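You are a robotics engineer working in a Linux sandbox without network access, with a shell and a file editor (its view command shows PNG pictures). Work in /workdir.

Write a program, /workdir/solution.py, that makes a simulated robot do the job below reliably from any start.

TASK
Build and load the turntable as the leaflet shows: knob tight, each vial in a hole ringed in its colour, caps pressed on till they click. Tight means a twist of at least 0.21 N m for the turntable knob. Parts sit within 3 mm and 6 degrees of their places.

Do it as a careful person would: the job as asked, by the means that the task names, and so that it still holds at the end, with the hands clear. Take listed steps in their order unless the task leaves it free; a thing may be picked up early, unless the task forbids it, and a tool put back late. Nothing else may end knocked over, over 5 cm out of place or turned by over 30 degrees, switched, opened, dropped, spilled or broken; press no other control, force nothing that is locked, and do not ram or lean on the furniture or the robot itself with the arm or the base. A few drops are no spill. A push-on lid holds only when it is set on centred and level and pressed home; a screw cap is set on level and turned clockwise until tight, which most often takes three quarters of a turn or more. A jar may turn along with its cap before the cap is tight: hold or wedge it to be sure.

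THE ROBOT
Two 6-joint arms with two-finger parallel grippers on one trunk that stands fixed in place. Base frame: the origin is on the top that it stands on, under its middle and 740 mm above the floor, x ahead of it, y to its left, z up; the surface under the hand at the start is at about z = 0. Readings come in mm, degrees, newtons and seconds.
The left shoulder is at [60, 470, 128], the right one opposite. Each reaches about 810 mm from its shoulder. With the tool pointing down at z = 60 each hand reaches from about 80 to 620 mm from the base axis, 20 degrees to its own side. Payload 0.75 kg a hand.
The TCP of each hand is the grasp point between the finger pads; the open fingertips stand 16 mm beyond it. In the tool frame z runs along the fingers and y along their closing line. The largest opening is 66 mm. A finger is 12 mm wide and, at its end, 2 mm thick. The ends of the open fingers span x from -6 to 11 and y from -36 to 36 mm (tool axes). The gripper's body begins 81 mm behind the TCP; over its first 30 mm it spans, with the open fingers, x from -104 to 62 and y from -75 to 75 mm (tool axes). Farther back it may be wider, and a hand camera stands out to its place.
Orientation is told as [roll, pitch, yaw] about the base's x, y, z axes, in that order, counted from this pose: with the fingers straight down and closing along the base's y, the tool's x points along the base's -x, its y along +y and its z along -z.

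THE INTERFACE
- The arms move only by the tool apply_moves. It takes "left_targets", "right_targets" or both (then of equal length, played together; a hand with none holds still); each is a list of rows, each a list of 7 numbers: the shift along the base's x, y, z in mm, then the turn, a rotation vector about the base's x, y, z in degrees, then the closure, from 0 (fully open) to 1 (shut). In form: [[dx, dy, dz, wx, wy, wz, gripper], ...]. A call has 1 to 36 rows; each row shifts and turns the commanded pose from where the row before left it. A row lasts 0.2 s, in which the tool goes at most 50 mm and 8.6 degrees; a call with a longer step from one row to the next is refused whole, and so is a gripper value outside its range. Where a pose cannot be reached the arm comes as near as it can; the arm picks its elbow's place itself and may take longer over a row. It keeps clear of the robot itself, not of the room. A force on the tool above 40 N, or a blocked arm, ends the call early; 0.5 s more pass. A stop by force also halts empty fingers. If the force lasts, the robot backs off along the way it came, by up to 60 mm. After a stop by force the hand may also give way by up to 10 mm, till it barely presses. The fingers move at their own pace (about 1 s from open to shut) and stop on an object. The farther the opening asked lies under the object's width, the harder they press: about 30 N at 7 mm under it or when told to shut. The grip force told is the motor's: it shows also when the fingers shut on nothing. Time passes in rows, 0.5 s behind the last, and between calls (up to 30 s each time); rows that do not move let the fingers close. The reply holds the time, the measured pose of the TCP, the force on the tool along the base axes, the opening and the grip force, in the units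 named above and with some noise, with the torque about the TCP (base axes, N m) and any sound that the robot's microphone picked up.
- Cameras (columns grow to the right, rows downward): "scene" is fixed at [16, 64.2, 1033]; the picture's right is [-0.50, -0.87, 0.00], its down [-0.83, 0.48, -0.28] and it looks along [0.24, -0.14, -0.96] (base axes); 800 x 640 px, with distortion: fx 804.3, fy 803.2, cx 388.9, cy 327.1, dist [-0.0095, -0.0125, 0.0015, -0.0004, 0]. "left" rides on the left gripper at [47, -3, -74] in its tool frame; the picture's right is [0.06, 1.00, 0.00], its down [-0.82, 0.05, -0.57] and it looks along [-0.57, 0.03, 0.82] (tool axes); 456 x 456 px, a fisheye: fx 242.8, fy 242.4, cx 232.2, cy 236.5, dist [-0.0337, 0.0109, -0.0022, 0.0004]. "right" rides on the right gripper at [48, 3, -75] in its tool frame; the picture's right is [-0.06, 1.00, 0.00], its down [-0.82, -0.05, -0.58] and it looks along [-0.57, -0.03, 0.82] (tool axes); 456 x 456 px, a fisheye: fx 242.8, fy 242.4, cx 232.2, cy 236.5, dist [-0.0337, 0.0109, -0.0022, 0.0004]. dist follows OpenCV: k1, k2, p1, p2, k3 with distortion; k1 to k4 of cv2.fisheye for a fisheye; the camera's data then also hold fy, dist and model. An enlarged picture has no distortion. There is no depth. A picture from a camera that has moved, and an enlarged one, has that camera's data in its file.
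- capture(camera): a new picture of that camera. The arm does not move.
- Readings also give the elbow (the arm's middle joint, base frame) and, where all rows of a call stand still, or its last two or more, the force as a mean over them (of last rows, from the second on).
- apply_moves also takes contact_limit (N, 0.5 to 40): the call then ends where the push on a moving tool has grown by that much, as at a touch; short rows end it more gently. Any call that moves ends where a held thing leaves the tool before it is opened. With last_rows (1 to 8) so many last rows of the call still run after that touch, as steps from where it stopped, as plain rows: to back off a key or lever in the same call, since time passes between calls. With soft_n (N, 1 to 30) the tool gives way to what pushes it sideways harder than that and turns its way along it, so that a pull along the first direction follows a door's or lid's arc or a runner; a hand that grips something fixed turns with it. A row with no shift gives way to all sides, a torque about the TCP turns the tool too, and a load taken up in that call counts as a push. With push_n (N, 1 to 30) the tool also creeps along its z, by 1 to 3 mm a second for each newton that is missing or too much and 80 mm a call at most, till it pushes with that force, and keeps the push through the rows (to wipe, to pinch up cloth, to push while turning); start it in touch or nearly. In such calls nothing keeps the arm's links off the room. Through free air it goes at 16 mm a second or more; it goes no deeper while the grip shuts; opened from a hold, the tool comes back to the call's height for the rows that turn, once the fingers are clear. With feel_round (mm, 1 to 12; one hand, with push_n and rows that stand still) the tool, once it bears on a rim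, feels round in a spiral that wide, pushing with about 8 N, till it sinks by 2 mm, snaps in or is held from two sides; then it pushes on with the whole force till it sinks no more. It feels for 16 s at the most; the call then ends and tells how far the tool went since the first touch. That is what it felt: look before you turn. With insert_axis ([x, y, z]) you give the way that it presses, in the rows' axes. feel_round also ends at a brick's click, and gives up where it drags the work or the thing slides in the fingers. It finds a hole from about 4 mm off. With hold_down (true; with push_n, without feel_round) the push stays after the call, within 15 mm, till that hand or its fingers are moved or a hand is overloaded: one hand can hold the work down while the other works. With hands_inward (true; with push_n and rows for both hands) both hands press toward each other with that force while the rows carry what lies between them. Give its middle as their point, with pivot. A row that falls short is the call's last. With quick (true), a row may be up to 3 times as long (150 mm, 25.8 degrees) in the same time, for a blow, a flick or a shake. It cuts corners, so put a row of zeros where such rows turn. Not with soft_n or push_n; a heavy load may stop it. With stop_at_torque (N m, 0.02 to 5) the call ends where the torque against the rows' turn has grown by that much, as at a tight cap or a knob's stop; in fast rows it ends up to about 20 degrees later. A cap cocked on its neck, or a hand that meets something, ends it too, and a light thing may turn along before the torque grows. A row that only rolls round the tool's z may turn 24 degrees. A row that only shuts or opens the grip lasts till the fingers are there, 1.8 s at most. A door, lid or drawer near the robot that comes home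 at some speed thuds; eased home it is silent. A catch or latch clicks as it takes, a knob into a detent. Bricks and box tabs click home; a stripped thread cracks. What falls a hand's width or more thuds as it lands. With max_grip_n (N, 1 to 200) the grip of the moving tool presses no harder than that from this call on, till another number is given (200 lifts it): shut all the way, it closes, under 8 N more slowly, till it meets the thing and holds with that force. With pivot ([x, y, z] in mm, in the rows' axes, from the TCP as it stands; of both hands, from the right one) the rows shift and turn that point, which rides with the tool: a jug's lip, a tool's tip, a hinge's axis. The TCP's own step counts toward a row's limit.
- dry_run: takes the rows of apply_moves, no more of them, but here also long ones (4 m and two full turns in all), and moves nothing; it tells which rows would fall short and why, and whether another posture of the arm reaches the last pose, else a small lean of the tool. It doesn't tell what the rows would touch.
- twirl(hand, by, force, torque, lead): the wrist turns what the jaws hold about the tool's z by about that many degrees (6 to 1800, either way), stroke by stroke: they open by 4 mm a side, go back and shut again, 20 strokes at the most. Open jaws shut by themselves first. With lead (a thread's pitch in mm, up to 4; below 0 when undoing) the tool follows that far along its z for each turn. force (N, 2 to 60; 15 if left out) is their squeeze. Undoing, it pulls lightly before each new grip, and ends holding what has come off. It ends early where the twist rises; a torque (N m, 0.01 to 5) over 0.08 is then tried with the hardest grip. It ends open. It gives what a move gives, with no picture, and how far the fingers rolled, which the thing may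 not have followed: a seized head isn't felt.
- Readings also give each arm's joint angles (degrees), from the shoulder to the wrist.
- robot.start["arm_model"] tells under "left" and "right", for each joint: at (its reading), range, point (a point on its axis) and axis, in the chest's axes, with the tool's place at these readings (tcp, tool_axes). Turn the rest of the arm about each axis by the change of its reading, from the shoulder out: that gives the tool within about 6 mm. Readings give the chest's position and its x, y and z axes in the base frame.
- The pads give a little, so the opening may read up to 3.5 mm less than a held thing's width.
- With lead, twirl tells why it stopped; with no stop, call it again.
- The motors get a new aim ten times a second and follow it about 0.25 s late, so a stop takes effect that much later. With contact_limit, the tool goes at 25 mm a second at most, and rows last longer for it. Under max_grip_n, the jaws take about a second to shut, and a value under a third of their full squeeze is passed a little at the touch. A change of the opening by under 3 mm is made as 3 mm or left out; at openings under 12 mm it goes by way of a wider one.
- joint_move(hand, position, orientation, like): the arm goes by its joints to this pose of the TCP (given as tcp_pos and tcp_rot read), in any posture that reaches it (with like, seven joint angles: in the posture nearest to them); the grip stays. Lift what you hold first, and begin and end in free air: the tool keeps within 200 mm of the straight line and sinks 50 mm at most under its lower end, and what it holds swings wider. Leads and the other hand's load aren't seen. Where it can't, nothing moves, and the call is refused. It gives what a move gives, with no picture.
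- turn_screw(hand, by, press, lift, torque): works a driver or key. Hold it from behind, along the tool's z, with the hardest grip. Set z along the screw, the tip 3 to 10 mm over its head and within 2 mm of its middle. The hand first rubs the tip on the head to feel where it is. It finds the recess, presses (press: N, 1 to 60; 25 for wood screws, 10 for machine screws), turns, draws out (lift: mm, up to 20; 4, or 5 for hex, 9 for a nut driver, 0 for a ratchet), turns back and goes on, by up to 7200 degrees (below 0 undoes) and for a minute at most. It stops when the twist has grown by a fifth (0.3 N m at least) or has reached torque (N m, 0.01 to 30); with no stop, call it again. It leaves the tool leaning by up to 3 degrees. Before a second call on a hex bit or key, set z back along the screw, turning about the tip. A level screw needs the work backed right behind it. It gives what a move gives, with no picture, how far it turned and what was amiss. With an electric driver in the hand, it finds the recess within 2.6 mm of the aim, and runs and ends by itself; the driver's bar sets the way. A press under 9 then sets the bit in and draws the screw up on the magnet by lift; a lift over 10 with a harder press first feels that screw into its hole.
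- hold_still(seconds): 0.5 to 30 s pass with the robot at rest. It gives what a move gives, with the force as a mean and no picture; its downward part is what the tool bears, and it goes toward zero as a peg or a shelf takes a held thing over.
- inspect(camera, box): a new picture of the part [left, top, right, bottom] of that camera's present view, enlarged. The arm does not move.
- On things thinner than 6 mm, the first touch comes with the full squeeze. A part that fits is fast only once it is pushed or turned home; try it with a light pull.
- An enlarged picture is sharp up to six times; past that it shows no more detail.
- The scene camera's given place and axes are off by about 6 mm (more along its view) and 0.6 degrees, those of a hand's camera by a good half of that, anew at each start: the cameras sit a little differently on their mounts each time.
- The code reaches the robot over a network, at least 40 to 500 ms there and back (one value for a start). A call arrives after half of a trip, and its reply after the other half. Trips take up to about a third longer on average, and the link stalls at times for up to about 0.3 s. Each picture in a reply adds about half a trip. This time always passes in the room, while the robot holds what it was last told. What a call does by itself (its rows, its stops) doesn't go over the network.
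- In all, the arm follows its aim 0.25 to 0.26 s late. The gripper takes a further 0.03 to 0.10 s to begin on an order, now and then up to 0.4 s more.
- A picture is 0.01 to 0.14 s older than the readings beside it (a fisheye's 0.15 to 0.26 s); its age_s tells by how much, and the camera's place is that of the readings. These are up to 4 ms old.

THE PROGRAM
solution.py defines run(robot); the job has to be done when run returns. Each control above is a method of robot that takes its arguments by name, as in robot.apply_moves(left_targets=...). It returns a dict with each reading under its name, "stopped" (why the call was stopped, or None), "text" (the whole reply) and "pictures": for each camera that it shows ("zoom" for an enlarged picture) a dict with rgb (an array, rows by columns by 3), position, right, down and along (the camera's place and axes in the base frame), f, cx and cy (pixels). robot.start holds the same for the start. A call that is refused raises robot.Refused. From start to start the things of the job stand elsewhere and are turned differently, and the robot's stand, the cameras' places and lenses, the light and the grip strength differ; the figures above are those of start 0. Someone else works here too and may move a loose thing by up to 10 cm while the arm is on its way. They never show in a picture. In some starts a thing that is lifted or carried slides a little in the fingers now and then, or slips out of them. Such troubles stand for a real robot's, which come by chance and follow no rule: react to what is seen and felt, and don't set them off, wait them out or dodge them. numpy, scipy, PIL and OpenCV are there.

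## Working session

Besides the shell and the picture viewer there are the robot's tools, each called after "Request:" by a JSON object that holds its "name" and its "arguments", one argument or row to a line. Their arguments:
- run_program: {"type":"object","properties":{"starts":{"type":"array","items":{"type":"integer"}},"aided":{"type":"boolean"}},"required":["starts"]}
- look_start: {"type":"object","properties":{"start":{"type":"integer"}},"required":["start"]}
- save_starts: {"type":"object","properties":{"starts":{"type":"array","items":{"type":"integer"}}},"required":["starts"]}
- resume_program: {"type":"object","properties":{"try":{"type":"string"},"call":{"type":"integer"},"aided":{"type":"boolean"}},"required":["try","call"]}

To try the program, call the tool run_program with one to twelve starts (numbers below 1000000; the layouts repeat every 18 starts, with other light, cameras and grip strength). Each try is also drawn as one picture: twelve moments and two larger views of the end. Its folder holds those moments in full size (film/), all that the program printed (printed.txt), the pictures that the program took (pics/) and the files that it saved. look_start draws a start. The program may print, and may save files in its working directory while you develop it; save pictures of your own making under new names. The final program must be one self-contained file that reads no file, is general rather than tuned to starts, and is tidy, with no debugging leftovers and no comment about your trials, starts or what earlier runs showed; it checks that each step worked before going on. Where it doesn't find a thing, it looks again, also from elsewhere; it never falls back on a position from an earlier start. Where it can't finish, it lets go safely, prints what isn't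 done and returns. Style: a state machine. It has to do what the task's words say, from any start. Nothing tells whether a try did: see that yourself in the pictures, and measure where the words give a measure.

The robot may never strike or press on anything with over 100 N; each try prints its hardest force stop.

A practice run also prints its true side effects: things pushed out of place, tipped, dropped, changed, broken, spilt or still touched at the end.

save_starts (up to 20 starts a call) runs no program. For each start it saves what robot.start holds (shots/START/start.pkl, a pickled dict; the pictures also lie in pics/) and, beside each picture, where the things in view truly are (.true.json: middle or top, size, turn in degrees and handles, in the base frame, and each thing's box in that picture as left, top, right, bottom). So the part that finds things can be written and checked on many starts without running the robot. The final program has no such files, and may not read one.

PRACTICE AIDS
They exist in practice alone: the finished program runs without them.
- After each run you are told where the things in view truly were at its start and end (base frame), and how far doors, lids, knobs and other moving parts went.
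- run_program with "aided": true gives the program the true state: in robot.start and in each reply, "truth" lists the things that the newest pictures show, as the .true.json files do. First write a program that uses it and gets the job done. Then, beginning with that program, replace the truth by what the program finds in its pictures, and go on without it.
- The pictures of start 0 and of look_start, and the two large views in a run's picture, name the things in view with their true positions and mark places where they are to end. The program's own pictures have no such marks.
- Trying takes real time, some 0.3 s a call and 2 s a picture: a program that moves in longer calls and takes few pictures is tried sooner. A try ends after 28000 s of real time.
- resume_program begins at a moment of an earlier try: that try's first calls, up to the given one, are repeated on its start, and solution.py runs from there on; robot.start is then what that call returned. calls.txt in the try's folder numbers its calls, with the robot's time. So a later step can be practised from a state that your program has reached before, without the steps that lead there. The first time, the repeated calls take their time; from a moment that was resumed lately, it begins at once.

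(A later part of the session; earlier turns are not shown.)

```bash
cd /workdir; cat src/a_head.py src/b_vision.py
```

```text
"""Build and load the turntable as the leaflet shows.

Order of work: three spacers on the pins, the hole plate (arrow over arrow), the
knob, six vials in the rings of their colour, six caps.  Lengths are in mm and
angles in radians, in the base frame, unless a name says otherwise.
"""
import itertools
import re
from copy import copy
from dataclasses import dataclass

import cv2
import numpy as np
from scipy.spatial.transform import Rotation

DEG = np.pi / 180
EYE = np.eye(3)
UP = EYE[2]
DOWN = np.diag([-1.0, 1.0, -1.0])       # tool axes with the fingers straight down

# The parts, each in its own frame: origin under its middle, x toward its red arrow.
DISC_R = 82.0
BASE_TOP, PIN_TOP, SPINDLE_TOP = 24.0, 48.0, 69.0
PIN_CIRCLE, PIN_ANGLES = 34.0, (70 * DEG, 180 * DEG, 290 * DEG)
PLATE_SEAT, PLATE_THICK, HUB_TOP = 40.0, 4.0, 18.0
HOLE_CIRCLE, HOLE_R, RING_R = 62.0, 11.05, 16.1
CAP_SEAT = 60.7
LEAFLET_SLOPE, LEAFLET_HALF, LEAFLET_TOP = 60 * DEG, 213.0, 265.0
VIALS = ('blue', 'green', 'orange')
RADIUS = dict(spacer=7.0, knob=15.5, cap=10.0, plate=15.5, **dict.fromkeys(VIALS, 10.25))
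HEIGHT = dict(spacer=16.0, knob=16.0, cap=12.7, plate=HUB_TOP, **dict.fromkeys(VIALS, 45.0))

# A colour is told by a weighted sum of red, green and blue; hues are in degrees.
TINT = dict(blue=(-.7, -.3, 1), green=(-.6, 1, -.4), orange=(1, 0, -1), spacer=(.6, .4, -1),
            knob=(-1, .5, .5), red=(1, -.5, -.5), light=(.33, .34, .33), dark=(-.33, -.34, -.33))
HUES = dict(red=(-20, 13), orange=(13, 34), spacer=(34, 62), green=(100, 160), knob=(160, 197),
            blue=(197, 240))

TIP = 16.0                              # the fingertips stand this far beyond the TCP
FULL_GAP = 66.0


# ---------------------------------------------------------------- geometry

def rot(vector):
    return cv2.Rodrigues(np.asarray(vector, float))[0]


def rot_vector(matrix):
    return Rotation.from_matrix(matrix).as_rotvec()


def rot_z(angle):
    return rot(UP * angle)


def nearest_rotation(matrix):
    u, _, vt = np.linalg.svd(matrix)
    return u @ vt


def wrap(angle):
    return (angle + np.pi) % (2 * np.pi) - np.pi


def norm(vector):
    return np.linalg.norm(vector, axis=-1)


def polar(radius, angle, z=0.0):
    return np.stack(np.broadcast_arrays(radius * np.cos(angle), radius * np.sin(angle), z), -1)


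def around(count):
    return np.arange(count) * 2 * np.pi / count


def flat(vector, z=0.0):
    return np.array([vector[0], vector[1], z], float)


def swing(source, target):
    """The smallest rotation that turns one unit vector onto another."""
    axis = np.cross(source, target)
    return rot(axis / (norm(axis) + 1e-12) * np.arctan2(norm(axis), source @ target))


class Pose:
    """A place p and axes R.  `a @ b` chains poses, `a(points)` maps points."""

    def __init__(self, p=(0, 0, 0), R=EYE):
        self.p, self.R = np.array(p, float), np.array(R, float)

    def __matmul__(self, other):
        return Pose(self(other.p), self.R @ other.R)

    def __call__(self, points):
        return np.asarray(points, float) @ self.R.T + self.p

    @property
    def inv(self):
        return Pose(-self.p @ self.R, self.R.T)

    @property
    def yaw(self):
        return np.arctan2(self.R[1, 0] - self.R[0, 1], self.R[0, 0] + self.R[1, 1])

    @property
    def tilt(self):
        return np.arccos(np.clip(self.R[2, 2], -1, 1))

    def shifted(self, shift):
        return Pose(self.p + shift, self.R)

    def raised(self, height):
        return self.shifted(UP * height)

    def levelled(self, z):
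        return Pose(flat(self.p, z), rot_z(self.yaw))


def pin_place(index):
    return polar(PIN_CIRCLE, PIN_ANGLES[index], BASE_TOP)


def hole_place(index):
    return polar(HOLE_CIRCLE, index * np.pi / 4, PLATE_THICK)


# ---------------------------------------------------------------- pictures

# Corners of one finger in the tool frame, y counted outward from its pad.
FINGER = np.array([[7.9, 0, 16], [7.9, 1.5, 16], [-2.4, 0, 16], [-2.4, 1.5, 16], [21, 0, -36], [21, 19, -36],
                   [-13, 0, -55], [-13, 22, -55], [29, 0, -45], [29, 22, -45], [29, 0, -66], [29, 24, -66]])


class View:
    """A picture, white-balanced, with the pose of its camera."""

    def __init__(self, picture):
        self.camera = self.told = Pose(picture['position'], nearest_rotation(
            np.array([picture['right'], picture['down'], picture['along']], float).T))
        self.focal = np.array([picture['f'], picture.get('fy', picture['f'])], float)
        self.middle = np.array([picture['cx'], picture['cy']], float)
        self.model, self.dist = picture.get('model'), picture.get('dist')
        image = cv2.GaussianBlur(np.asarray(picture['rgb'], np.float32), (0, 0), .7)
        self.size = np.array(image.shape[1::-1])
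        self.clear = np.ones(image.shape[:2], np.uint8)
        self.clear[[0, 1, -2, -1]] = self.clear[:, [0, 1, -2, -1]] = 0
        if self.model == 'fisheye':
            pixels = np.dstack(np.meshgrid(*map(np.arange, self.size)))
            self.clear[norm((pixels - self.middle) / self.focal) > 1.02] = 0
        sample = image[::3, ::3].reshape(-1, 3)
        sample = sample[sample.mean(1) > .5 * np.percentile(sample.mean(1), 90)] + 1
        gain = np.ones(3, np.float32)
        for spread in (.45, .25, .15):
            colour = sample * gain
            grey = sample[np.ptp(colour, axis=1) < spread * colour.max(1)]
            if len(grey) > 200:
                gain = 1 / np.median(grey / grey.mean(1, keepdims=True), axis=0)
        self.gain, self.image, self.level = gain, image * gain, np.median(sample)

    def copy(self):
        twin = copy(self)
        twin.clear = self.clear.copy()
        return twin

    def balance(self, gain):
        self.gain, self.image = gain, self.image * (gain / self.gain)

    def pixel(self, points):
        x = self.camera.inv(points)
        if self.model == 'fisheye':
            radius = norm(x[..., :2]) + 1e-9
            angle = np.arctan2(radius, x[..., 2])
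            plane = x[..., :2] * (angle * np.polyval([*self.dist[::-1], 1], angle ** 2) / radius)[..., None]
        else:
            plane = x[..., :2] / np.maximum(x[..., 2:], 1e-3)
            if self.model == 'radial':
                square = (plane ** 2).sum(-1, keepdims=True).clip(0, 1)
                plane = plane * (1 + square * (self.dist[0] + square * self.dist[1]))
        return np.clip(plane * self.focal + self.middle, -9000, 9000)

    def ray(self, pixel):
        plane = (np.asarray(pixel, float) - self.middle) / self.focal
        if self.model == 'fisheye':
            angle = radius = norm(plane) + 1e-9
            for _ in range(5):
                angle = radius / np.polyval([*self.dist[::-1], 1], angle ** 2)
            plane = plane * (np.tan(angle) / radius)[..., None]
        x = np.concatenate([plane, np.ones_like(plane[..., :1])], -1)
        return x / norm(x)[..., None] @ self.camera.R.T

    def ground(self, pixel, z):
        """Where the sight line through a pixel meets the level z."""
        ray = self.ray(pixel)
        return self.camera.p + ray * ((z - self.camera.p[2]) / np.minimum(ray[..., 2], -1e-3))[..., None]

    def scale(self, point):
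        """Pixels per mm at a point."""
        step = np.cross(point - self.camera.p, self.camera.R[:, 1])
        return norm(self.pixel(point + step / norm(step)) - self.pixel(point))

    def sample(self, pixels, image=None):
        image = self.image if image is None else image
        grid = np.asarray(pixels, np.float32)
        values = cv2.remap(image, grid.reshape(-1, grid.shape[-2], 2), None, cv2.INTER_LINEAR)
        return values.reshape(grid.shape[:-1] + image.shape[2:])

    def shows(self, points):
        return self.sample(self.pixel(np.atleast_2d(points)), self.clear) > 0

    def silhouette(self, points):
        """Mask of the convex body that the points span."""
        points = np.asarray(points, float)
        if self.model == 'fisheye' and len(points) < 20:
            share = np.linspace(0, 1, 6)[:, None, None, None]
            points = (points[:, None] * share + points[None] * (1 - share)).reshape(-1, 3)
        points = points[self.camera.inv(points)[:, 2] > 3]
        mask = np.zeros_like(self.clear)
        if len(points) > 2:
            cv2.fillConvexPoly(mask, cv2.convexHull(np.int32(self.pixel(points) * 8)), 1, shift=3)
        return mask

    def hide(self, points, margin=2):
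        kernel = np.ones((2 * margin + 1,) * 2, np.uint8)
        self.clear[cv2.dilate(self.silhouette(points), kernel) > 0] = 0

    def hide_fingers(self, tool, gap):
        for side in (-1, 1):
            corners = tool((FINGER + [0, gap / 2, 0]) * [1, side, 1])
            self.hide(corners[:8])
            self.hide(corners[4:])
        self.hide(tool([[x, y, z] for x in (-100, 0) for y in (-75, 75) for z in (-72, -80)]))

    def chart(self, middle, half, step, z):
        """The picture laid out on the level z (rows along x): colours, mask, points."""
        span = np.arange(-half, half + step / 2, step)
        points = flat(middle, z) + np.stack(np.broadcast_arrays(span[:, None], span[None], 0.0), -1)
        pixels = self.pixel(points)
        return self.sample(pixels), self.sample(pixels, self.clear) > 0, points


def hue_and_saturation(colours):
    colours = np.asarray(colours, np.float32)
    hue = cv2.cvtColor(colours.reshape(-1, 1, 3), cv2.COLOR_RGB2HSV)[:, 0, 0].reshape(colours.shape[:-1])
    return (hue + 60) % 360 - 60, np.ptp(colours, axis=-1) / (colours.max(-1) + 25)


def has_colour(colours, name, least=.22):
    hue, saturation = hue_and_saturation(colours)
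    return (hue >= HUES[name][0]) & (hue < HUES[name][1]) & (saturation > least)


# ---------------------------------------------------------------- shapes
# A shape maps the camera's place (in the part's frame) to rows of edge samples:
# point, tangent, direction in which the tint falls off, tint.

def edges(points, tangents, outward, tint):
    return np.hstack(np.broadcast_arrays(points, tangents, outward, np.array(TINT[tint], float)))


def circle(radius, z, tint, angles, middle=(0, 0, 0)):
    return edges(polar(radius, angles, z) + flat(middle), polar(1, angles + np.pi / 2), polar(1, angles), tint)


def facing(eye, width, count):
    """Angles of an arc that faces the eye."""
    return np.arctan2(eye[1], eye[0]) + np.linspace(-width, width, count)


def flanks(radius, low, high, tint, eye, count=10):
    """The two straight edges of a cylinder's outline."""
    if norm(eye[:2]) < 1.3 * radius:
        return np.zeros((0, 12))
    angles = np.repeat(facing(eye, np.arccos(radius / norm(eye[:2])), 2), count)
    heights = np.tile(np.linspace(low, high, count), 2)
    return edges(polar(radius, angles, heights), UP, polar(1, angles), tint)


def outline(profile, tint, eye, count):
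    """The curved edges of the outline of a convex turned body; profile: (radius, z)."""
    radius, z = np.array(profile, float).T
    angles = around(count)
    toward = polar(1, angles) @ eye
    sight = np.arctan2(radius - toward[:, None], np.abs(eye[2] - z))
    corner = sight.argmax(1)
    return circle(radius[corner], z[corner], tint, angles)


def arrow(start, end, half_width):
    corners = np.array([[start[0], -half_width, start[1]], [end, 0, start[1]], [start[0], half_width, start[1]]])
    rows = []
    for a, b in zip(corners, np.roll(corners, -1, 0)):
        along = (b - a) / norm(b - a)
        rows.append(edges(a + np.linspace(.25, .75, 6)[:, None] * (b - a), along, np.cross(along, UP), 'red'))
    return np.vstack(rows)


def base_rim(eye):
    return outline([(80.2, BASE_TOP), (81.75, BASE_TOP - 1.6), (81.75, BASE_TOP - 6.4)], 'dark', eye, 128)


def base_shape(eye):
    rim = base_rim(eye)
    rim[:, :2] *= np.tile([1.0028, .9995, .9984, .9995], 32)[:, None]       # the rim has 32 corners
    return np.vstack([rim, arrow((72.0, BASE_TOP), 80.3, 6.0)])


def plate_shape(colours, blanks=True):
    rows = [arrow((34.0, PLATE_THICK), 42.0, 6.0)]
    for index, colour in enumerate(colours):
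        if colour or blanks:
            radius = RING_R if colour else HOLE_R
            rows.append(circle(radius, PLATE_THICK, colour or 'dark', around(32), hole_place(index)))
    rows = np.vstack(rows)
    return lambda eye: rows


def spacer_shape(eye):
    return np.vstack([outline([(7, 16), (7, 0)], 'spacer', eye, 48), flanks(7, 2, 14, 'spacer', eye, 8),
                      circle(3.5, 16, 'dark', around(24))])


def knob_shape(eye):
    return np.vstack([outline([(15.3, 16), (15.75, 15.2), (15.75, 5)], 'knob', eye, 40),
                      circle(4.3, 16, 'dark', around(40))])


def cap_shape(eye):
    return circle(4.55, HEIGHT['cap'], 'red', around(40))


def vial_shape(colour):
    def shape(eye):
        band = outline([(7.7, 36), (10.25, 32), (10.25, 13.5)], colour, eye, 48)
        mouth = circle(7.7, 36, colour, facing(eye, 1.2, 16)) * np.repeat([1, 1, -1, 1], 3)
        return np.vstack([band[band[:, 2] < 14], flanks(10.3, 15, 30, colour, eye), mouth])
    return shape


def corner_shape(side):
    """A lower corner of the leaflet; side: 1 for the left one, -1 for the right."""
    run, slope = np.linspace(8, 170, 28)[:, None], np.array([np.cos(LEAFLET_SLOPE), 0, np.sin(LEAFLET_SLOPE)])
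    rows = np.vstack([edges(run * [0, -side, 0], EYE[1], -slope, 'light'),
                      edges(run * slope, slope, side * EYE[1], 'light')])
    return lambda eye: rows


SHAPES = dict(spacer=spacer_shape, knob=knob_shape, cap=cap_shape, **{c: vial_shape(c) for c in VIALS})


def body(kind, pose, low=0.0, high=None, radius=None):
    """Points on the two rims of a part, or of a slice of it."""
    heights = np.array([[low], [HEIGHT[kind] if high is None else high]])
    return pose(polar(radius or RADIUS[kind], around(16), heights).reshape(-1, 3))


# ---------------------------------------------------------------- fitting

@dataclass
class Fit:
    pose: Pose
    share: float        # of the edge samples in view, the share that found its edge
    count: int          # edge samples in view
    firmness: np.ndarray = None     # inverse covariance of the pose's shifts and turns


def find_edges(view, rows, pose, reach):
    """For each edge sample: the pixel of the best edge near it, its normal, seen?, found?"""
    points = pose(rows[:, :3])
    pixels = view.pixel(points)
    along = view.pixel(points + .05 * rows[:, 3:6] @ pose.R.T) - pixels
    outward = view.pixel(points + .05 * rows[:, 6:9] @ pose.R.T) - pixels
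    along /= norm(along)[:, None] + 1e-12
    normals = along[:, ::-1] * [1, -1]
    normals *= np.where((normals * outward).sum(1) < 0, -1, 1)[:, None]
    steps = np.arange(-np.ceil(reach) - 1.5, np.ceil(reach) + 1.6, .5)
    line = pixels[:, None] + steps[:, None] * normals[:, None]
    colours = sum(view.sample(line + k * along[:, None]) for k in (-1, 0, 1)) / 3
    clear = view.sample(line, view.clear) > 0
    change = colours[:, :-4] - colours[:, 4:]
    fall = np.minimum(.58 * norm(change), 4 * (change * rows[:, None, 9:]).sum(2)) * (clear[:, :-4] & clear[:, 4:])
    steps = steps[2:-2]
    best = (fall * np.exp(-.4 * (steps / reach) ** 2))[:, 1:-1].argmax(1) + 1
    index = np.arange(len(rows))
    before, peak, after = (fall[index, best + k] for k in (-1, 0, 1))
    offset = steps[best] + .5 * np.clip(.5 * (before - after) / np.minimum(before - 2 * peak + after, -1e-6), -1, 1)
    seen = clear[:, clear.shape[1] // 2]
    brightness = colours[index, best + 2].max(1)
    found = seen & (peak > .045 * brightness + 2.5) & (peak >= .98 * np.maximum(before, after))
    return pixels + offset[:, None] * normals, normals, seen, found


def fit_shape(view, shape, guess, spread, reach, axes=EYE):
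    """Fit a shape to the edges in a view.

    spread: how far the pose may lie from the guess (3 shifts, 3 turns in degrees, along
    `axes`).  reach: how far (mm) from the guess the first search for edges goes.
    """
    weight = 1 / (np.array(spread, float) * [1, 1, 1, DEG, DEG, DEG]) ** 2
    scale = view.scale(guess.p)
    finest = max(1.5, .5 * scale)
    reaches = [finest] * 2
    while reaches[0] < reach * scale:
        reaches.insert(0, reaches[0] * 1.5)
    pose = guess
    for reach in reaches:
        rows = shape(pose.inv(view.camera.p))
        targets, normals, seen, found = find_edges(view, rows, pose, reach)
        if found.sum() < 6:
            return Fit(pose, 0.0, int(seen.sum()))
        for width in (.6, .4, .3):
            points = pose(rows[found, :3])
            pixels = view.pixel(points)
            miss = ((targets[found] - pixels) * normals[found]).sum(1)
            slope = np.stack([((view.pixel(points + .01 * axis) - pixels) * normals[found]).sum(1) / .01
                              for axis in EYE], 1)
            jacobian = np.hstack([slope @ axes, np.cross(points - pose.p, slope) @ axes])
            trust = 1 / (1 + (miss / (width * reach)) ** 2) ** 2 / (.4 * reach) ** 2
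            drift = np.r_[(pose.p - guess.p) @ axes, rot_vector(pose.R @ guess.R.T) @ axes]
            step = np.linalg.solve(jacobian.T * trust @ jacobian + np.diag(weight),
                                   jacobian.T @ (trust * miss) - weight * drift)
            pose = Pose(pose.p + axes @ step[:3], rot(axes @ step[3:]) @ pose.R)
    share = (np.abs(miss) < .6 * finest).sum() / max(seen.sum(), 1)
    return Fit(pose, share, int(seen.sum()), jacobian.T * trust @ jacobian)


# ---------------------------------------------------------------- finding the two discs

def disc_peaks(values, mask, step, inner, outer, count=3):
    """Chart cells where the mean of the values in one ring most exceeds that in another."""
    span = np.arange(-int(outer[1] / step), int(outer[1] / step) + 1) * step
    distance = np.hypot(span[:, None], span[None])
    mask = mask.astype(np.float32)
    means, shares = [], []
    for low, high in (inner, outer):
        kernel = ((distance >= low) & (distance < high)).astype(np.float32)
        total, share = (cv2.filter2D(a, -1, kernel / kernel.sum(), borderType=cv2.BORDER_CONSTANT)
                        for a in (values.astype(np.float32) * mask, mask))
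        means.append(total / (share + 1e-3))
        shares.append(share)
    score = (means[0] - means[1]) * (shares[0] > .6) * (shares[1] > .45)
    for _ in range(count):
        cell = np.unravel_index(score.argmax(), score.shape)
        if score[cell] <= 0:
            return
        yield cell
        cv2.circle(score, (int(cell[1]), int(cell[0])), int(25 / step), 0, -1)


def arrow_angle(view, pose, radius, z):
    """Direction of the red arrow on a disc, in the disc's frame; None if none shows."""
    angles = around(360)
    points = pose(polar(radius + np.array([[-1.5], [0], [1.5]]), angles, z))
    red = (has_colour(view.sample(view.pixel(points)), 'red', .3) & view.shows(points)).sum(0)
    near = sum(np.roll(red, k) for k in range(-5, 6))
    if near.max() < 6:
        return None
    peak = angles[near.argmax()]
    offsets = wrap(angles - peak)
    return peak + np.average(offsets, weights=red * (np.abs(offsets) < 12 * DEG))


def search_base(view, middle, half, slack):
    """The base anywhere within `half` of a point; slack: the camera's doubt in degrees."""
    colours, mask, points = view.chart(middle, half + 100, 3.0, BASE_TOP)
    dark = -np.log(colours.max(2) + 20)
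    for cell in disc_peaks(dark, mask, 3.0, (50, 78), (88, 104)):
        spread = [20, 20, 3 * slack, slack, slack, .01]
        fit = fit_shape(view, base_rim, Pose(flat(points[cell])), spread, 14)
        angle = arrow_angle(view, fit.pose, 75, BASE_TOP) if fit.share > .7 and fit.count > 65 else None
        if angle is not None:
            fit = fit_shape(view, base_shape, fit.pose @ Pose(R=rot_z(angle)), [20, 20, 20, 9, 9, 5], 1.5)
            if fit.share > .7:
                return fit
    return None


def ring_colours(view, pose):
    """The colour of the ring round each of the eight holes (None for none), or None if unsure."""
    names = []
    for index in range(8):
        points = pose(hole_place(index) + polar(14, around(24)))
        colours = view.sample(view.pixel(points))[view.shows(points)]
        if len(colours) < 8:
            return None
        votes = {name: has_colour(colours, name, .16).mean() for name in VIALS}
        best = max(votes, key=votes.get)
        names.append(best if votes[best] > .4 else None)
    return names


def search_plate(view, middle, half, slack, z=0.0, colours=None):
    """The plate anywhere within `half` of a point: (fit, ring colours) or None."""
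    chart, mask, points = view.chart(middle, half + 100, 2.0, z + PLATE_THICK)
    tinted = sum(has_colour(chart, name) for name in VIALS)
    rings = np.array([hole_place(index) + polar(14, around(10)) for index in range(8)]).reshape(-1, 3)
    turns = np.array([rings @ rot_z(angle).T for angle in around(72)[:9]])
    shifts = np.array(list(itertools.product(np.arange(-9, 10, 3.0), np.arange(-9, 10, 3.0), [0])))
    vivid = cv2.GaussianBlur(np.float32(sum(has_colour(view.image, name) for name in VIALS)), (0, 0), 1)
    spread = [20, 20, 3 * slack, slack, slack, 10]
    for cell in disc_peaks(tinted, mask, 2.0, (46, 78), (84, 100)):
        places = flat(points[cell], z) + shifts
        score = view.sample(view.pixel(places[:, None, None] + turns), vivid).mean(2)
        place, turn = np.unravel_index(score.argmax(), score.shape)
        pose = Pose(places[place], rot_z(turn * 5 * DEG))
        for reach in (5, 2.5):
            names = ring_colours(view, pose)
            if names and sum(map(bool, names)) > 3:
                pose = fit_shape(view, lambda eye: plate_shape(names)(eye)[18:], pose, spread, reach).pose
        angle = arrow_angle(view, pose, 37, PLATE_THICK)
        if angle is None:
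            continue
        pose = pose @ Pose(R=rot_z(round(angle / (np.pi / 4)) * np.pi / 4))
        names = colours or ring_colours(view, pose)
        if names and sorted(filter(None, names)) == sorted(VIALS * 2):
            fit = fit_shape(view, plate_shape(names), pose, [20, 20, 20, 9, 9, 5], 2.5)
            if fit.share > .6 and fit.count > 130:
                return fit, names
    return None


# ---------------------------------------------------------------- finding everything else

def search_leaflet(view, base):
    """The middle of the leaflet's lower edge, x pointing behind it: the nearest long straight edge."""
    depth, width = np.arange(96, 350, 2.0), np.arange(-480, 481, 5.0)
    grid = np.stack(np.broadcast_arrays(depth[:, None], width[None], 0.0), -1)
    found = []
    for angle in np.radians(np.arange(-20, 20.1, .5)):
        frame = Pose(flat(base), rot_z(angle))
        pixels = view.pixel(frame(grid))
        grey, clear = np.log(view.sample(pixels).mean(2) + 10), view.sample(pixels, view.clear)
        step = cv2.blur((grey[2:] - grey[:-2]) * clear[2:] * clear[:-2], (3, 1))
        support = np.maximum(*(cv2.blur(np.float32(sign * step > .035), (84, 1), borderType=cv2.BORDER_CONSTANT)
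                               for sign in (1, -1)))
        found.append((np.sort(support.max(1))[-4:].sum(), frame, support))
    _, frame, support = max(found, key=lambda entry: entry[0])
    rows = np.flatnonzero(support.max(1) > .6)
    if not len(rows):
        return None
    row = rows[0] + support[rows[0]:rows[0] + 3].max(1).argmax()
    return frame @ Pose([depth[row + 1], width[support[row] > support[row].max() - .02].mean(), 0])


# The coloured piece of each small part: colour, from z, to z, radius.
MARKS = dict(spacer=('spacer', 0, 16, 7), knob=('knob', 3, 16, 15.5), cap=('red', 12.7, 12.7, 4.55),
             **{colour: (colour, 12, 29, 10.25) for colour in VIALS})


def blobs(view, colour):
    """The convex masks of the patches of one colour, with their middles."""
    mask = np.uint8(has_colour(view.image, colour, .26)) & view.clear
    for contour in cv2.findContours(mask, cv2.RETR_EXTERNAL, cv2.CHAIN_APPROX_SIMPLE)[0]:
        hull = cv2.convexHull(contour)
        moments = cv2.moments(hull)
        if moments['m00'] >= 8:
            middle = np.array([moments['m10'], moments['m01']]) / moments['m00']
            yield cv2.fillConvexPoly(np.zeros_like(mask), hull, 1), middle


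def search_parts(view, kind):
    """Parts of one kind that stand upright on the bare table: (pose, likeness)."""
    colour, low, high, radius = MARKS[kind]
    for patch, middle in blobs(view, colour):
        pose = Pose(flat(view.ground(middle, (low + high) / 2)))
        if view.scale(pose.p) < .6 or view.ray(middle)[2] > -.25:
            continue
        model = view.silhouette(body(kind, pose, low, high, radius))
        overlap = (patch & model).sum() / max((patch | model).sum(), 1)
        if overlap < .4 or patch.sum() > 1.35 * model.sum() or (model & view.clear).sum() < .97 * model.sum():
            continue
        fit = fit_shape(view, SHAPES[kind], pose, [5, 5, .1, .01, .01, .01], 3)
        whole = view.silhouette(body(kind, fit.pose))
        border = cv2.dilate(whole, np.ones((13, 13))) - cv2.dilate(whole, np.ones((7, 7)))
        colours = view.image[(border & view.clear) > 0]
        bare = (hue_and_saturation(colours)[1] < .16) & (colours.max(1) > .5 * view.level)
        if fit.share > .35 and len(bare) and bare.mean() > .55:
            yield fit.pose, (overlap + fit.share) / 2 * bare.mean()


def search_wood(view):
    """Points on the vial rack, or on anything else that is large and wooden."""
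    colours, mask, points = view.chart(view.camera.p, 240, 4.0, 18.0)
    wood = cv2.morphologyEx(np.uint8(has_colour(colours, 'spacer') & mask), cv2.MORPH_CLOSE, np.ones((3, 3)))
    contours = [cv2.convexHull(c) for c in cv2.findContours(wood, cv2.RETR_EXTERNAL, cv2.CHAIN_APPROX_SIMPLE)[0]
                if cv2.contourArea(c) > 130]
    wood = cv2.erode(cv2.drawContours(np.zeros_like(wood), contours, -1, 1, -1), np.ones((3, 3)))
    return points[wood > 0]
```

```bash
cd /workdir; cat src/c_chain.py src/d_arm.py src/e_world.py
```

```text
# ---------------------------------------------------------------- the arms' geometry

JOINTS = [0, 1, 3, 4, 5, 6]             # the readings that belong to real joints


def turn_between(axis, source, target):
    """The angle about an axis that takes one vector round to another."""
    return np.arctan2(axis @ np.cross(source, target), source @ target - (axis @ source) * (axis @ target))


class Chain:
    """The nominal kinematics of one arm, which has a spherical wrist."""

    def __init__(self, start, side):
        model = start['arm_model'][side]
        chest = Pose(start['chest position'], nearest_rotation(np.transpose(start['chest axes'])))
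        self.at = np.radians(model['at'])[JOINTS]
        self.low, self.high = np.radians(model['range'])[JOINTS].T
        self.points = chest(model['point'])[JOINTS]
        axes = np.array(model['axis'])[JOINTS] @ chest.R.T
        self.axes = axes / norm(axes)[:, None]
        self.home = chest @ Pose(model['tcp'], nearest_rotation(np.transpose(model['tool_axes'])))
        self.shoulder = self.points[1]
        self.clockwise = np.sign(self.axes[5] @ self.home.R[:, 2])      # the last joint's sense, seen from behind

    def links(self, q):
        """The tool's pose, and each joint's axis and a point on it."""
        moved, axes, points = Pose(), [], []
        for axis, point, angle in zip(self.axes, self.points, q - self.at):
            axes.append(moved.R @ axis)
            points.append(moved(point))
            turn = rot(axis * angle)
            moved = moved @ Pose(point - turn @ point, turn)
        return moved @ self.home, np.array(axes), np.array(points)

    def pose(self, q):
        return self.links(q)[0]

    def jacobian(self, q, point):
        _, axes, points = self.links(q)
        return np.hstack([np.cross(axes, point - points), axes]).T

    def joints(self, pose):
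        """The joint angles for a tool pose, elbow up; they may lie outside the joints' ranges."""
        axes, moved = self.axes, pose @ self.home.inv
        upper, fore = self.points[2] - self.shoulder, self.points[4] - self.points[2]
        wrist = moved(self.points[4]) - self.shoulder
        change = np.zeros(6)
        change[0] = turn_between(axes[0], upper + fore, wrist)
        bend = (wrist @ wrist - upper @ upper - fore @ fore) / (2 * norm(upper) * norm(fore))
        change[2] = np.arccos(np.clip(bend, -1, 1)) - turn_between(axes[2], upper, fore)
        turned, elbow = rot(axes[0] * change[0]), rot(axes[2] * change[2])
        change[1] = turn_between(axes[1], upper + elbow @ fore, turned.T @ wrist)
        rest = (turned @ rot(axes[1] * change[1]) @ elbow).T @ moved.R
        roll = rest @ axes[5]
        change[4] = np.arccos(np.clip(axes[3] @ roll, -1, 1)) - turn_between(axes[4], axes[3], axes[5])
        pitched = rot(axes[4] * change[4])
        change[3] = turn_between(axes[3], pitched @ axes[5], roll)
        change[5] = turn_between(axes[5], axes[4], (rot(axes[3] * change[3]) @ pitched).T @ rest @ axes[4])
        return wrap(self.at + change)
# ---------------------------------------------------------------- moving and looking

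# How far each joint's aim lies beyond its reading once it has moved backward or forward;
# for the shoulder this changes with the arm's outreach (per mm).
LAG = np.radians([[-.08, .26, -.85, -.15, -.17, -.15], [.08, .30, -.1, .2, .17, .17]])
SHOULDER_LAG = np.radians([-.0043, -.0014])
STRAIGHT_ARM = 596.0                    # longest distance asked for from shoulder to wrist


class Arm:
    """One arm.  Poses are true ones: the joint readings corrected by the calibration."""

    def __init__(self, robot, side):
        self.robot, self.side = robot, side
        self.chain = Chain(robot.start, side)
        self.offsets = np.zeros(6)
        self.lag = LAG.mean(0)
        self.closure = 0.0
        self.read(robot.start)
        self.told_mount = self.mount = self.tool.inv @ View(robot.start['pictures'][side]).told

    def read(self, reply):
        def value(name):
            return np.array(reply[f'{self.side}_{name}'], float)
        axes = Rotation.from_euler('xyz', value('tcp_rot'), degrees=True).as_matrix() @ DOWN
        self.reading = Pose(value('tcp_pos'), axes)
        self.q = self.chain.joints(self.reading)
        self.force, self.torque = value('contact_force'), value('wrist_torque')
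        self.gap, self.squeeze = float(value('finger_gap')), float(value('grasp_force'))
        self.stopped = reply['stopped'] or ('out of reach' if 'out of reach' in reply['text'] else '')
        self.heard = str(reply.get('heard', ''))
        self.clicked = bool(re.search('click|snap', self.heard))

    @property
    def tool(self):
        return self.pose(self.q)

    def pose(self, q):
        return self.chain.pose(q + self.offsets)

    def joints(self, tool):
        return self.chain.joints(tool) - self.offsets

    def reaches(self, tool, margin=3 * DEG):
        wrist = (tool @ self.chain.home.inv)(self.chain.points[4])
        if norm(wrist - self.chain.shoulder) > STRAIGHT_ARM:
            return False
        q = self.joints(tool)
        return bool((q > self.chain.low + margin).all() and (q < self.chain.high - margin).all() and q[4] > 12 * DEG)

    def heading(self, point):
        """The direction from the shoulder to a point."""
        return np.arctan2(*(point - self.chain.shoulder)[1::-1])

    def view(self, picture):
        camera = self.tool @ self.mount
        view = View(picture)
        view.camera = Pose(camera.p, camera.R @ (self.reading @ self.told_mount).R.T @ view.told.R)
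        view.hide_fingers(self.tool, self.gap)
        return view

    def look(self):
        return self.view(self.robot.capture(camera=self.side)['pictures'][self.side])

    def zoom(self, wide, point, size):
        """An enlarged view of `size` mm round a point; `wide` is a full view from this pose."""
        half = np.clip(size / 2 * wide.scale(point), 38, 150)
        middle = np.clip(wide.pixel(point), half, wide.size - half)
        box = [int(v) for v in np.r_[middle - half, middle + half]]
        view = self.view(self.robot.inspect(camera=self.side, box=box)['pictures']['zoom'])
        view.balance(wide.gain)
        return view

    def lags(self, q):
        lags = LAG.copy()
        lags[:, 1] += SHOULDER_LAG * norm((self.chain.pose(q)([0, 0, -150]) - self.chain.shoulder)[:2])
        return lags

    def rows(self, path, stride):
        """Rows that lead through the joint angles of a path in spite of friction, and the lag after them."""
        q, lag, rows = self.q, self.lag, []
        for target in path:
            start = q + lag
            lag = np.where(np.abs(target - q) > .02 * DEG, np.choose(target > q, self.lags(target)), lag)
            q, count = target, 1
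            while True:
                poses = [self.chain.pose(a) for a in np.linspace(start, q + lag, count + 1)]
                steps = np.array([np.r_[b.p - a.p, rot_vector(b.R @ a.R.T) / DEG] for a, b in zip(poses, poses[1:])])
                excess = max(norm(steps[:, :3]).max() / stride, norm(steps[:, 3:]).max() / 8.4)
                if excess <= 1 and norm(q + lag - start) < 30 * DEG * count:
                    break
                count = max(count + 1, int(count * excess))
            rows += [[*map(float, step), self.closure] for step in steps]
        return rows, lag

    def play(self, rows, **options):
        """Play rows: the number of those that were begun."""
        for first in range(0, len(rows), 36):
            self.read(self.robot.apply_moves(**{self.side + '_targets': rows[first:first + 36]}, **options))
            if self.stopped:
                row = re.search(r'row (\d+)', self.stopped)
                return first + (int(row[1]) if row else 1)
        return len(rows)

    def rest(self, count):
        return [[0.0] * 6 + [self.closure]] * count

    def follow(self, path, stride=45.0, rest=3, **options):
        """Move through a list of joint angles.  False if the move was stopped."""
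        aim = self.chain.pose(self.q + self.lag)
        rows, self.lag = self.rows(path, stride)
        played = rows[:self.play(rows + self.rest(rest), **options)]
        if "on the row's line" in self.stopped:
            for row in np.array(played):
                aim = Pose(aim.p + row[:3], rot(row[3:6] * DEG) @ aim.R)
            way = row[:3] / (norm(row[:3]) + 1e-9)
            aim = aim.shifted(way * (way @ (self.reading.p - aim.p)))
            self.lag = np.clip(self.chain.joints(aim) - self.q, -2 * DEG, 2 * DEG)
        elif self.stopped:
            self.lag = np.zeros(6)
        return not self.stopped

    def line(self, target, start=None):
        """The joint angles along a straight line to a tool pose."""
        start = start or self.tool
        turn = rot_vector(target.R @ start.R.T)
        shares = np.linspace(0, 1, 2 + int(norm(target.p - start.p) / 20))[1:]
        return [self.joints(Pose(start.p + s * (target.p - start.p), rot(s * turn) @ start.R)) for s in shares]

    def relax(self, weight=0.0):
        """Aim the joints at the middle of their play, so that the arm does not creep; the shoulder `weight` lower."""
        lag = self.lags(self.q).mean(0) + [0, weight, 0, 0, 0, 0]
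        a, b = self.chain.pose(self.q + self.lag), self.chain.pose(self.q + lag)
        self.play([[*map(float, np.r_[b.p - a.p, rot_vector(b.R @ a.R.T) / DEG]), self.closure]])
        self.lag = lag

    def roll(self, angle, step=8 * DEG, **options):
        """Turn the last joint to an angle; a larger one is clockwise as seen from behind the hand."""
        angle *= self.chain.clockwise
        angles = np.linspace(self.q[5], angle, 2 + int(abs(angle - self.q[5]) / step))[1:]
        return self.follow([np.r_[self.q[:5], a] for a in angles], rest=1, **options)

    def press(self, push, rows, touching=False, **options):
        """Play rows while pushing down.  Once in touch, aim against the way the arm bends, lest the hand wander."""
        bend = self.chain.jacobian(self.q, self.reading([0, 0, TIP]))[:3, 1:5]
        axis = bend @ bend[2] if touching else UP
        self.play(rows, push_n=push, insert_axis=(-axis / norm(axis)).tolist(), **options)
        self.lag = np.zeros(6) if self.stopped else self.lags(self.q).mean(0) + [0, DEG, 0, 0, 0, 0]

    def grip(self, gap, **options):
        self.closure = float(np.clip(1 - gap / FULL_GAP, 0, 1))
        self.play(self.rest(1), **options)


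# ---------------------------------------------------------------- calibration

@dataclass
class Sighting:
    arm: Arm
    q: np.ndarray
    disc: str
    seen: Pose              # the disc in the camera's frame
    weight: np.ndarray      # turns the error of its pose into units of the expected error


class Calibration:
    """Finds the arms' joint offsets and camera mounts from views of the two level discs."""

    DOUBT = np.r_[np.radians([.5, .5, .5, 2.5, 2.5, 2.5]), 3.5, 3.5, 3.5, np.radians([.3, .3, .3])]
    NOISE = np.r_[.3, .3, .4, np.radians([.15, .15, .15])]

    def __init__(self, arms):
        self.arms, self.sightings, self.discs = arms, [], {}
        self.values = np.zeros((len(arms), 12))

    def add(self, arm, view, disc, fit):
        depth = np.r_[fit.pose.p - view.camera.p, 0, 0, 0] * (.006 if disc == 'base' else .002)
        covariance = 4 * np.linalg.inv(fit.firmness + 1e-6 * np.eye(6)) + np.diag(self.NOISE ** 2) + np.outer(depth, depth)
        weight = np.linalg.inv(np.linalg.cholesky(covariance))
        self.sightings.append(Sighting(arm, arm.q, disc, view.camera.inv @ fit.pose, weight))

    def count(self, arm):
        return sum(s.arm is arm for s in self.sightings)

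    def mount(self, arm, values):
        return Pose(arm.told_mount.p + values[6:9], rot(values[9:]) @ arm.told_mount.R)

    def solve(self, moves):
        """Fit, given the sightings before which their disc was moved: cost, values, disc poses."""
        values, places, keys = self.values.copy(), {}, []
        for index, sighting in enumerate(self.sightings):
            keys.append((sighting.disc, sum(m <= index for m in moves if self.sightings[m].disc == sighting.disc)))
        order = sorted(set(keys))
        for _ in range(4):
            jacobian = [np.eye(values.size, values.size + 3 * len(order)) / np.tile(self.DOUBT, len(values))[:, None]]
            errors = [(values / self.DOUBT).ravel()]
            for sighting, key in zip(self.sightings, keys):
                arm, which = sighting.arm, self.arms.index(sighting.arm)
                q = sighting.q + values[which, :6]
                tool = arm.chain.pose(q)
                camera = tool @ self.mount(arm, values[which])
                disc = camera @ sighting.seen
                place = places.setdefault(key, disc.levelled(0))
                block = np.zeros((6, jacobian[0].shape[1]))
                block[:, 12 * which:12 * which + 12] = np.hstack([
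                    arm.chain.jacobian(q, disc.p), np.vstack([tool.R, 0 * EYE]),
                    np.vstack([np.cross(tool.R.T, disc.p - camera.p).T, tool.R])])
                block[[0, 1, 5], values.size + 3 * order.index(key) + np.arange(3)] = -1
                jacobian.append(sighting.weight @ block)
                errors.append(sighting.weight @ np.r_[disc.p - place.p, rot_vector(disc.R @ place.R.T)])
            jacobian, errors = np.vstack(jacobian), np.concatenate(errors)
            step = np.linalg.lstsq(jacobian, -errors, rcond=None)[0]
            values += step[:values.size].reshape(values.shape)
            for key, (x, y, turn) in zip(order, step[values.size:].reshape(-1, 3)):
                places[key] = Pose(places[key].p + [x, y, 0], rot_z(turn) @ places[key].R)
        return errors @ errors, values, {key[0]: places[key] for key in order}

    def update(self):
        """Apply the best fit; where it is poor, allow that a disc was moved between two views."""
        moves, best = [], self.solve([])
        while best[0] > 50 + 8 * len(self.sightings) and len(moves) < min(4, len(self.sightings) - 1):
            trials = {m: self.solve(moves + [m]) for m in range(1, len(self.sightings)) if m not in moves}
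            moves.append(min(trials, key=lambda m: trials[m][0]))
            best = trials[moves[-1]]
        self.cost, self.values, self.discs = best
        for arm, values in zip(self.arms, self.values):
            arm.offsets, arm.mount = values[:6], self.mount(arm, values)
# ---------------------------------------------------------------- what is where

NEEDED = dict(spacer=3, plate=1, knob=1, cap=6, **dict.fromkeys(VIALS, 2))
PATIENCE = 9                            # troubles with one place, after which it is given up
TABLE = np.array([[x, y, 0.0] for x in range(-30, 650, 50) for y in range(-560, 420, 50) if x < 480 or y < 250])
BORDER, CLUTTER_TOP = 385.0, 125.0      # so far left of the leaflet's middle, a neighbour's things begin
MAST_FOOT, MAST_AXIS, MAST_R = np.array([0, 0, 66.0]), np.array([-.317, 0, .948]), 33.0       # the robot's trunk

# Balls that cover the hand, in the tool frame: x, y, z, radius (a finger's y counts from its pad).
FINGER_BALLS = np.array([[-1, 1, 15, 1.2], [7, 1, 15, 1.2], [-3, 2, 7, 2], [8, 2, 7, 2], [-5, 3.5, -3, 3.5],
                         [9, 3.5, -3, 3.5], [-9, 6, -18, 6], [11, 6, -18, 6], [-13, 10, -38, 10],
                         [17, 10, -38, 10], [-15, 11, -58, 12], [18, 11, -58, 12]], float)
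BODY_BALLS = np.array([[x, y, -95, 17] for x in (-16, 16) for y in (-62, -30, 0, 30, 62)]
                      + [[50, 0, -82, 16], [-55, 0, -122, 26], [-82, 0, -118, 30], [0, 0, -140, 42],
                         [0, 0, -200, 42]], float)


@dataclass(eq=False)
class Part:
    kind: str
    pose: Pose
    likeness: float = 1.0
    failures: int = 0


@dataclass(eq=False)
class Slot:
    """A place on the turntable: what belongs there, and where, in the turntable's frame."""
    kind: str
    place: np.ndarray
    name: str
    filled: bool = False
    failures: int = 0

    @property
    def given_up(self):
        return self.failures >= PATIENCE


def part_balls(kind):
    """Balls that cover a part, in its own frame."""
    if kind == 'plate':
        return np.c_[np.vstack([polar(DISC_R - 4, around(24), 4), polar(45, around(12), 4)]), np.full(36, 4)]
    return np.c_[polar(RADIUS[kind] - 4, around(6), 4), np.full(6, 4)]


def hand_balls(gap):
    fingers = [(FINGER_BALLS + [0, gap / 2, 0, 0]) * [1, side, 1, 1] for side in (-1, 1)]
    return np.vstack(fingers + [BODY_BALLS])


class World:
    """Where things were last seen, and how far a hand is from them."""

    def __init__(self, shoulders):
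        self.base = self.leaflet = self.colours = self.last_seen = None
        self.leaflet_doubt = 15.0
        self.parts, self.slots, self.wood = [], [], set()
        self.fixed = [[0, 0, 44, 70]]
        for x, y, _ in shoulders:
            self.fixed += [[x, y, 105, 14], [x, y, 66, 160]]

    def of_kind(self, kind):
        return [part for part in self.parts if part.kind == kind]

    def seat(self, slot):
        return self.base @ Pose(slot.place)

    def lay_out(self):
        """List the turntable's places in the order of the leaflet."""
        holes = [(index, colour, hole_place(index)) for index, colour in enumerate(self.colours) if colour]
        self.slots = [Slot('spacer', pin_place(index), f'spacer {index + 1}') for index in range(3)]
        self.slots += [Slot('plate', UP * PLATE_SEAT, 'hole plate'), Slot('knob', UP * (PLATE_SEAT + HUB_TOP), 'knob')]
        self.slots += [Slot(colour, flat(place, BASE_TOP), f'vial in hole {index + 1}') for index, colour, place in holes]
        self.slots += [Slot('cap', flat(place, CAP_SEAT), f'cap in hole {index + 1}') for index, _, place in holes]

    def has(self, kind):
        return any(slot.filled and slot.kind == kind for slot in self.slots)

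    def next_slot(self):
        """The next place to fill.  Only a vial or a cap that was given up may be passed over."""
        for slot in self.slots:
            below = [s for s in self.slots if s.kind in VIALS and norm((s.place - slot.place)[:2]) < 1]
            if slot.filled or (slot.kind == 'cap' and not below[0].filled):
                continue
            if not slot.given_up:
                return slot
            if not below:
                break
        return None

    def lacking(self):
        """The kinds of which fewer loose parts are known than are still needed."""
        return [kind for kind in NEEDED if len(self.of_kind(kind))
                < sum(slot.kind == kind and not slot.filled and not slot.given_up for slot in self.slots)]

    def off_limits(self, point, eye=None):
        """Whether a point is the neighbour's, or lies under the leaflet, or behind it as seen from an eye."""
        if self.leaflet is None:
            return False
        line = self.leaflet.inv(np.linspace(point, point if eye is None else eye, 40))
        return line[0, 1] > BORDER - 15 or self.leaflet_gap(line).min() < 0

    def leaflet_gap(self, points):
        """How far points (in the leaflet's frame) are from the leaflet, or from the neighbour's."""
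        depth, across, z = np.moveaxis(points, -1, 0)
        beside = np.minimum(np.abs(across) - LEAFLET_HALF, BORDER - across)
        before = z * np.cos(LEAFLET_SLOPE + DEG) - depth * np.sin(LEAFLET_SLOPE + DEG)
        return np.max([beside, before, z - LEAFLET_TOP], axis=0) - self.leaflet_doubt

    def on_disc(self, point):
        discs = [self.base] + [part.pose for part in self.of_kind('plate')]
        return any(norm((point - disc.p)[:2]) < DISC_R + 5 for disc in discs if disc)

    def note(self, kind, pose, likeness):
        """Enter a part that was seen, or bring its entry up to date."""
        for part in self.of_kind(kind):
            if norm(part.pose.p - pose.p) < 2 * RADIUS[kind] + 4:
                if likeness > part.likeness - .15:
                    part.pose, part.likeness = pose, max(likeness, part.likeness)
                return
        self.parts.append(Part(kind, pose, likeness))

    def lose(self, part):
        self.parts = [other for other in self.parts if other is not part]
        self.last_seen = flat(part.pose.p)

    def free_spots(self, kind, near, without=None):
        """Places on the table with room for a part and the fingers, the nearest to a point first."""
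        grid = np.array([[x, y, 0.0] for x in range(130, 460, 25) for y in range(-420, 330, 25)])
        posts = self.posts(without)
        room = (norm(grid[:, None, :2] - posts[:, :2]) - posts[:, 2]).min(1)
        if self.leaflet is not None:
            local = self.leaflet.inv(grid)
            room = np.min([room, -local[:, 0], BORDER - 30 - local[:, 1]], axis=0)
        grid = grid[room > (DISC_R + 12 if kind == 'plate' else RADIUS[kind] + 35)]
        return [Pose(point) for point in grid[norm(grid - flat(near)).argsort()]]

    def posts(self, without=None):
        """Everything but the leaflet as upright cylinders (x, y, radius, top), leaving out a part or slot."""
        posts = self.fixed + [[x, y, 9, 24] for x, y in self.wood]
        for part in self.parts:
            if part is not without:
                posts.append([*part.pose.p[:2], RADIUS[part.kind], HEIGHT[part.kind]])
                if part.kind == 'plate':
                    posts.append([*part.pose.p[:2], DISC_R, PLATE_THICK])
        if self.base is None:
            return np.array(posts, float)
        x, y, _ = self.base.p
        if not isinstance(without, Slot):
            posts.append([x, y, DISC_R, PLATE_SEAT + PLATE_THICK if self.has('plate') else BASE_TOP])
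        elif without.kind in ('plate', 'knob'):
            return np.array(posts, float)
        posts += [[x, y, 8, 40], [x, y, 4, SPINDLE_TOP]]
        for slot in self.slots:
            x, y, z = self.seat(slot).p
            if isinstance(without, Slot) and norm((slot.place - without.place)[:2]) < 1:
                continue
            if slot.kind == 'spacer':
                posts.append([x, y, 3, PIN_TOP])
            if slot.filled:
                posts.append([x, y, RADIUS[slot.kind], z + HEIGHT[slot.kind]])
        return np.array(posts, float)

    def clearance(self, tools, balls, posts):
        """For each tool pose, the smallest gap between the balls and anything but the table."""
        points = np.array([tool(balls[:, :3]) for tool in tools])
        middle = points.reshape(-1, 3).mean(0)
        posts = posts[norm(posts[:, :2] - middle[:2]) - posts[:, 2] < norm(points - middle).max() + 80]
        side = norm(points[..., None, :2] - posts[:, :2]) - posts[:, 2]
        above = points[..., None, 2] - posts[:, 3]
        gaps = np.where((side > 0) & (above > 0), np.hypot(side, above), np.maximum(side, above))
        gaps = np.minimum(gaps.min(2, initial=80), norm(np.cross(points - MAST_FOOT, MAST_AXIS)) - MAST_R)
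        if self.leaflet is not None:
            local = self.leaflet.inv(points)
            clutter = np.maximum(BORDER - local[..., 1], local[..., 2] - CLUTTER_TOP)
            gaps = np.min([gaps, self.leaflet_gap(local), clutter], axis=0)
        return (gaps - balls[:, 3]).min(1)
```

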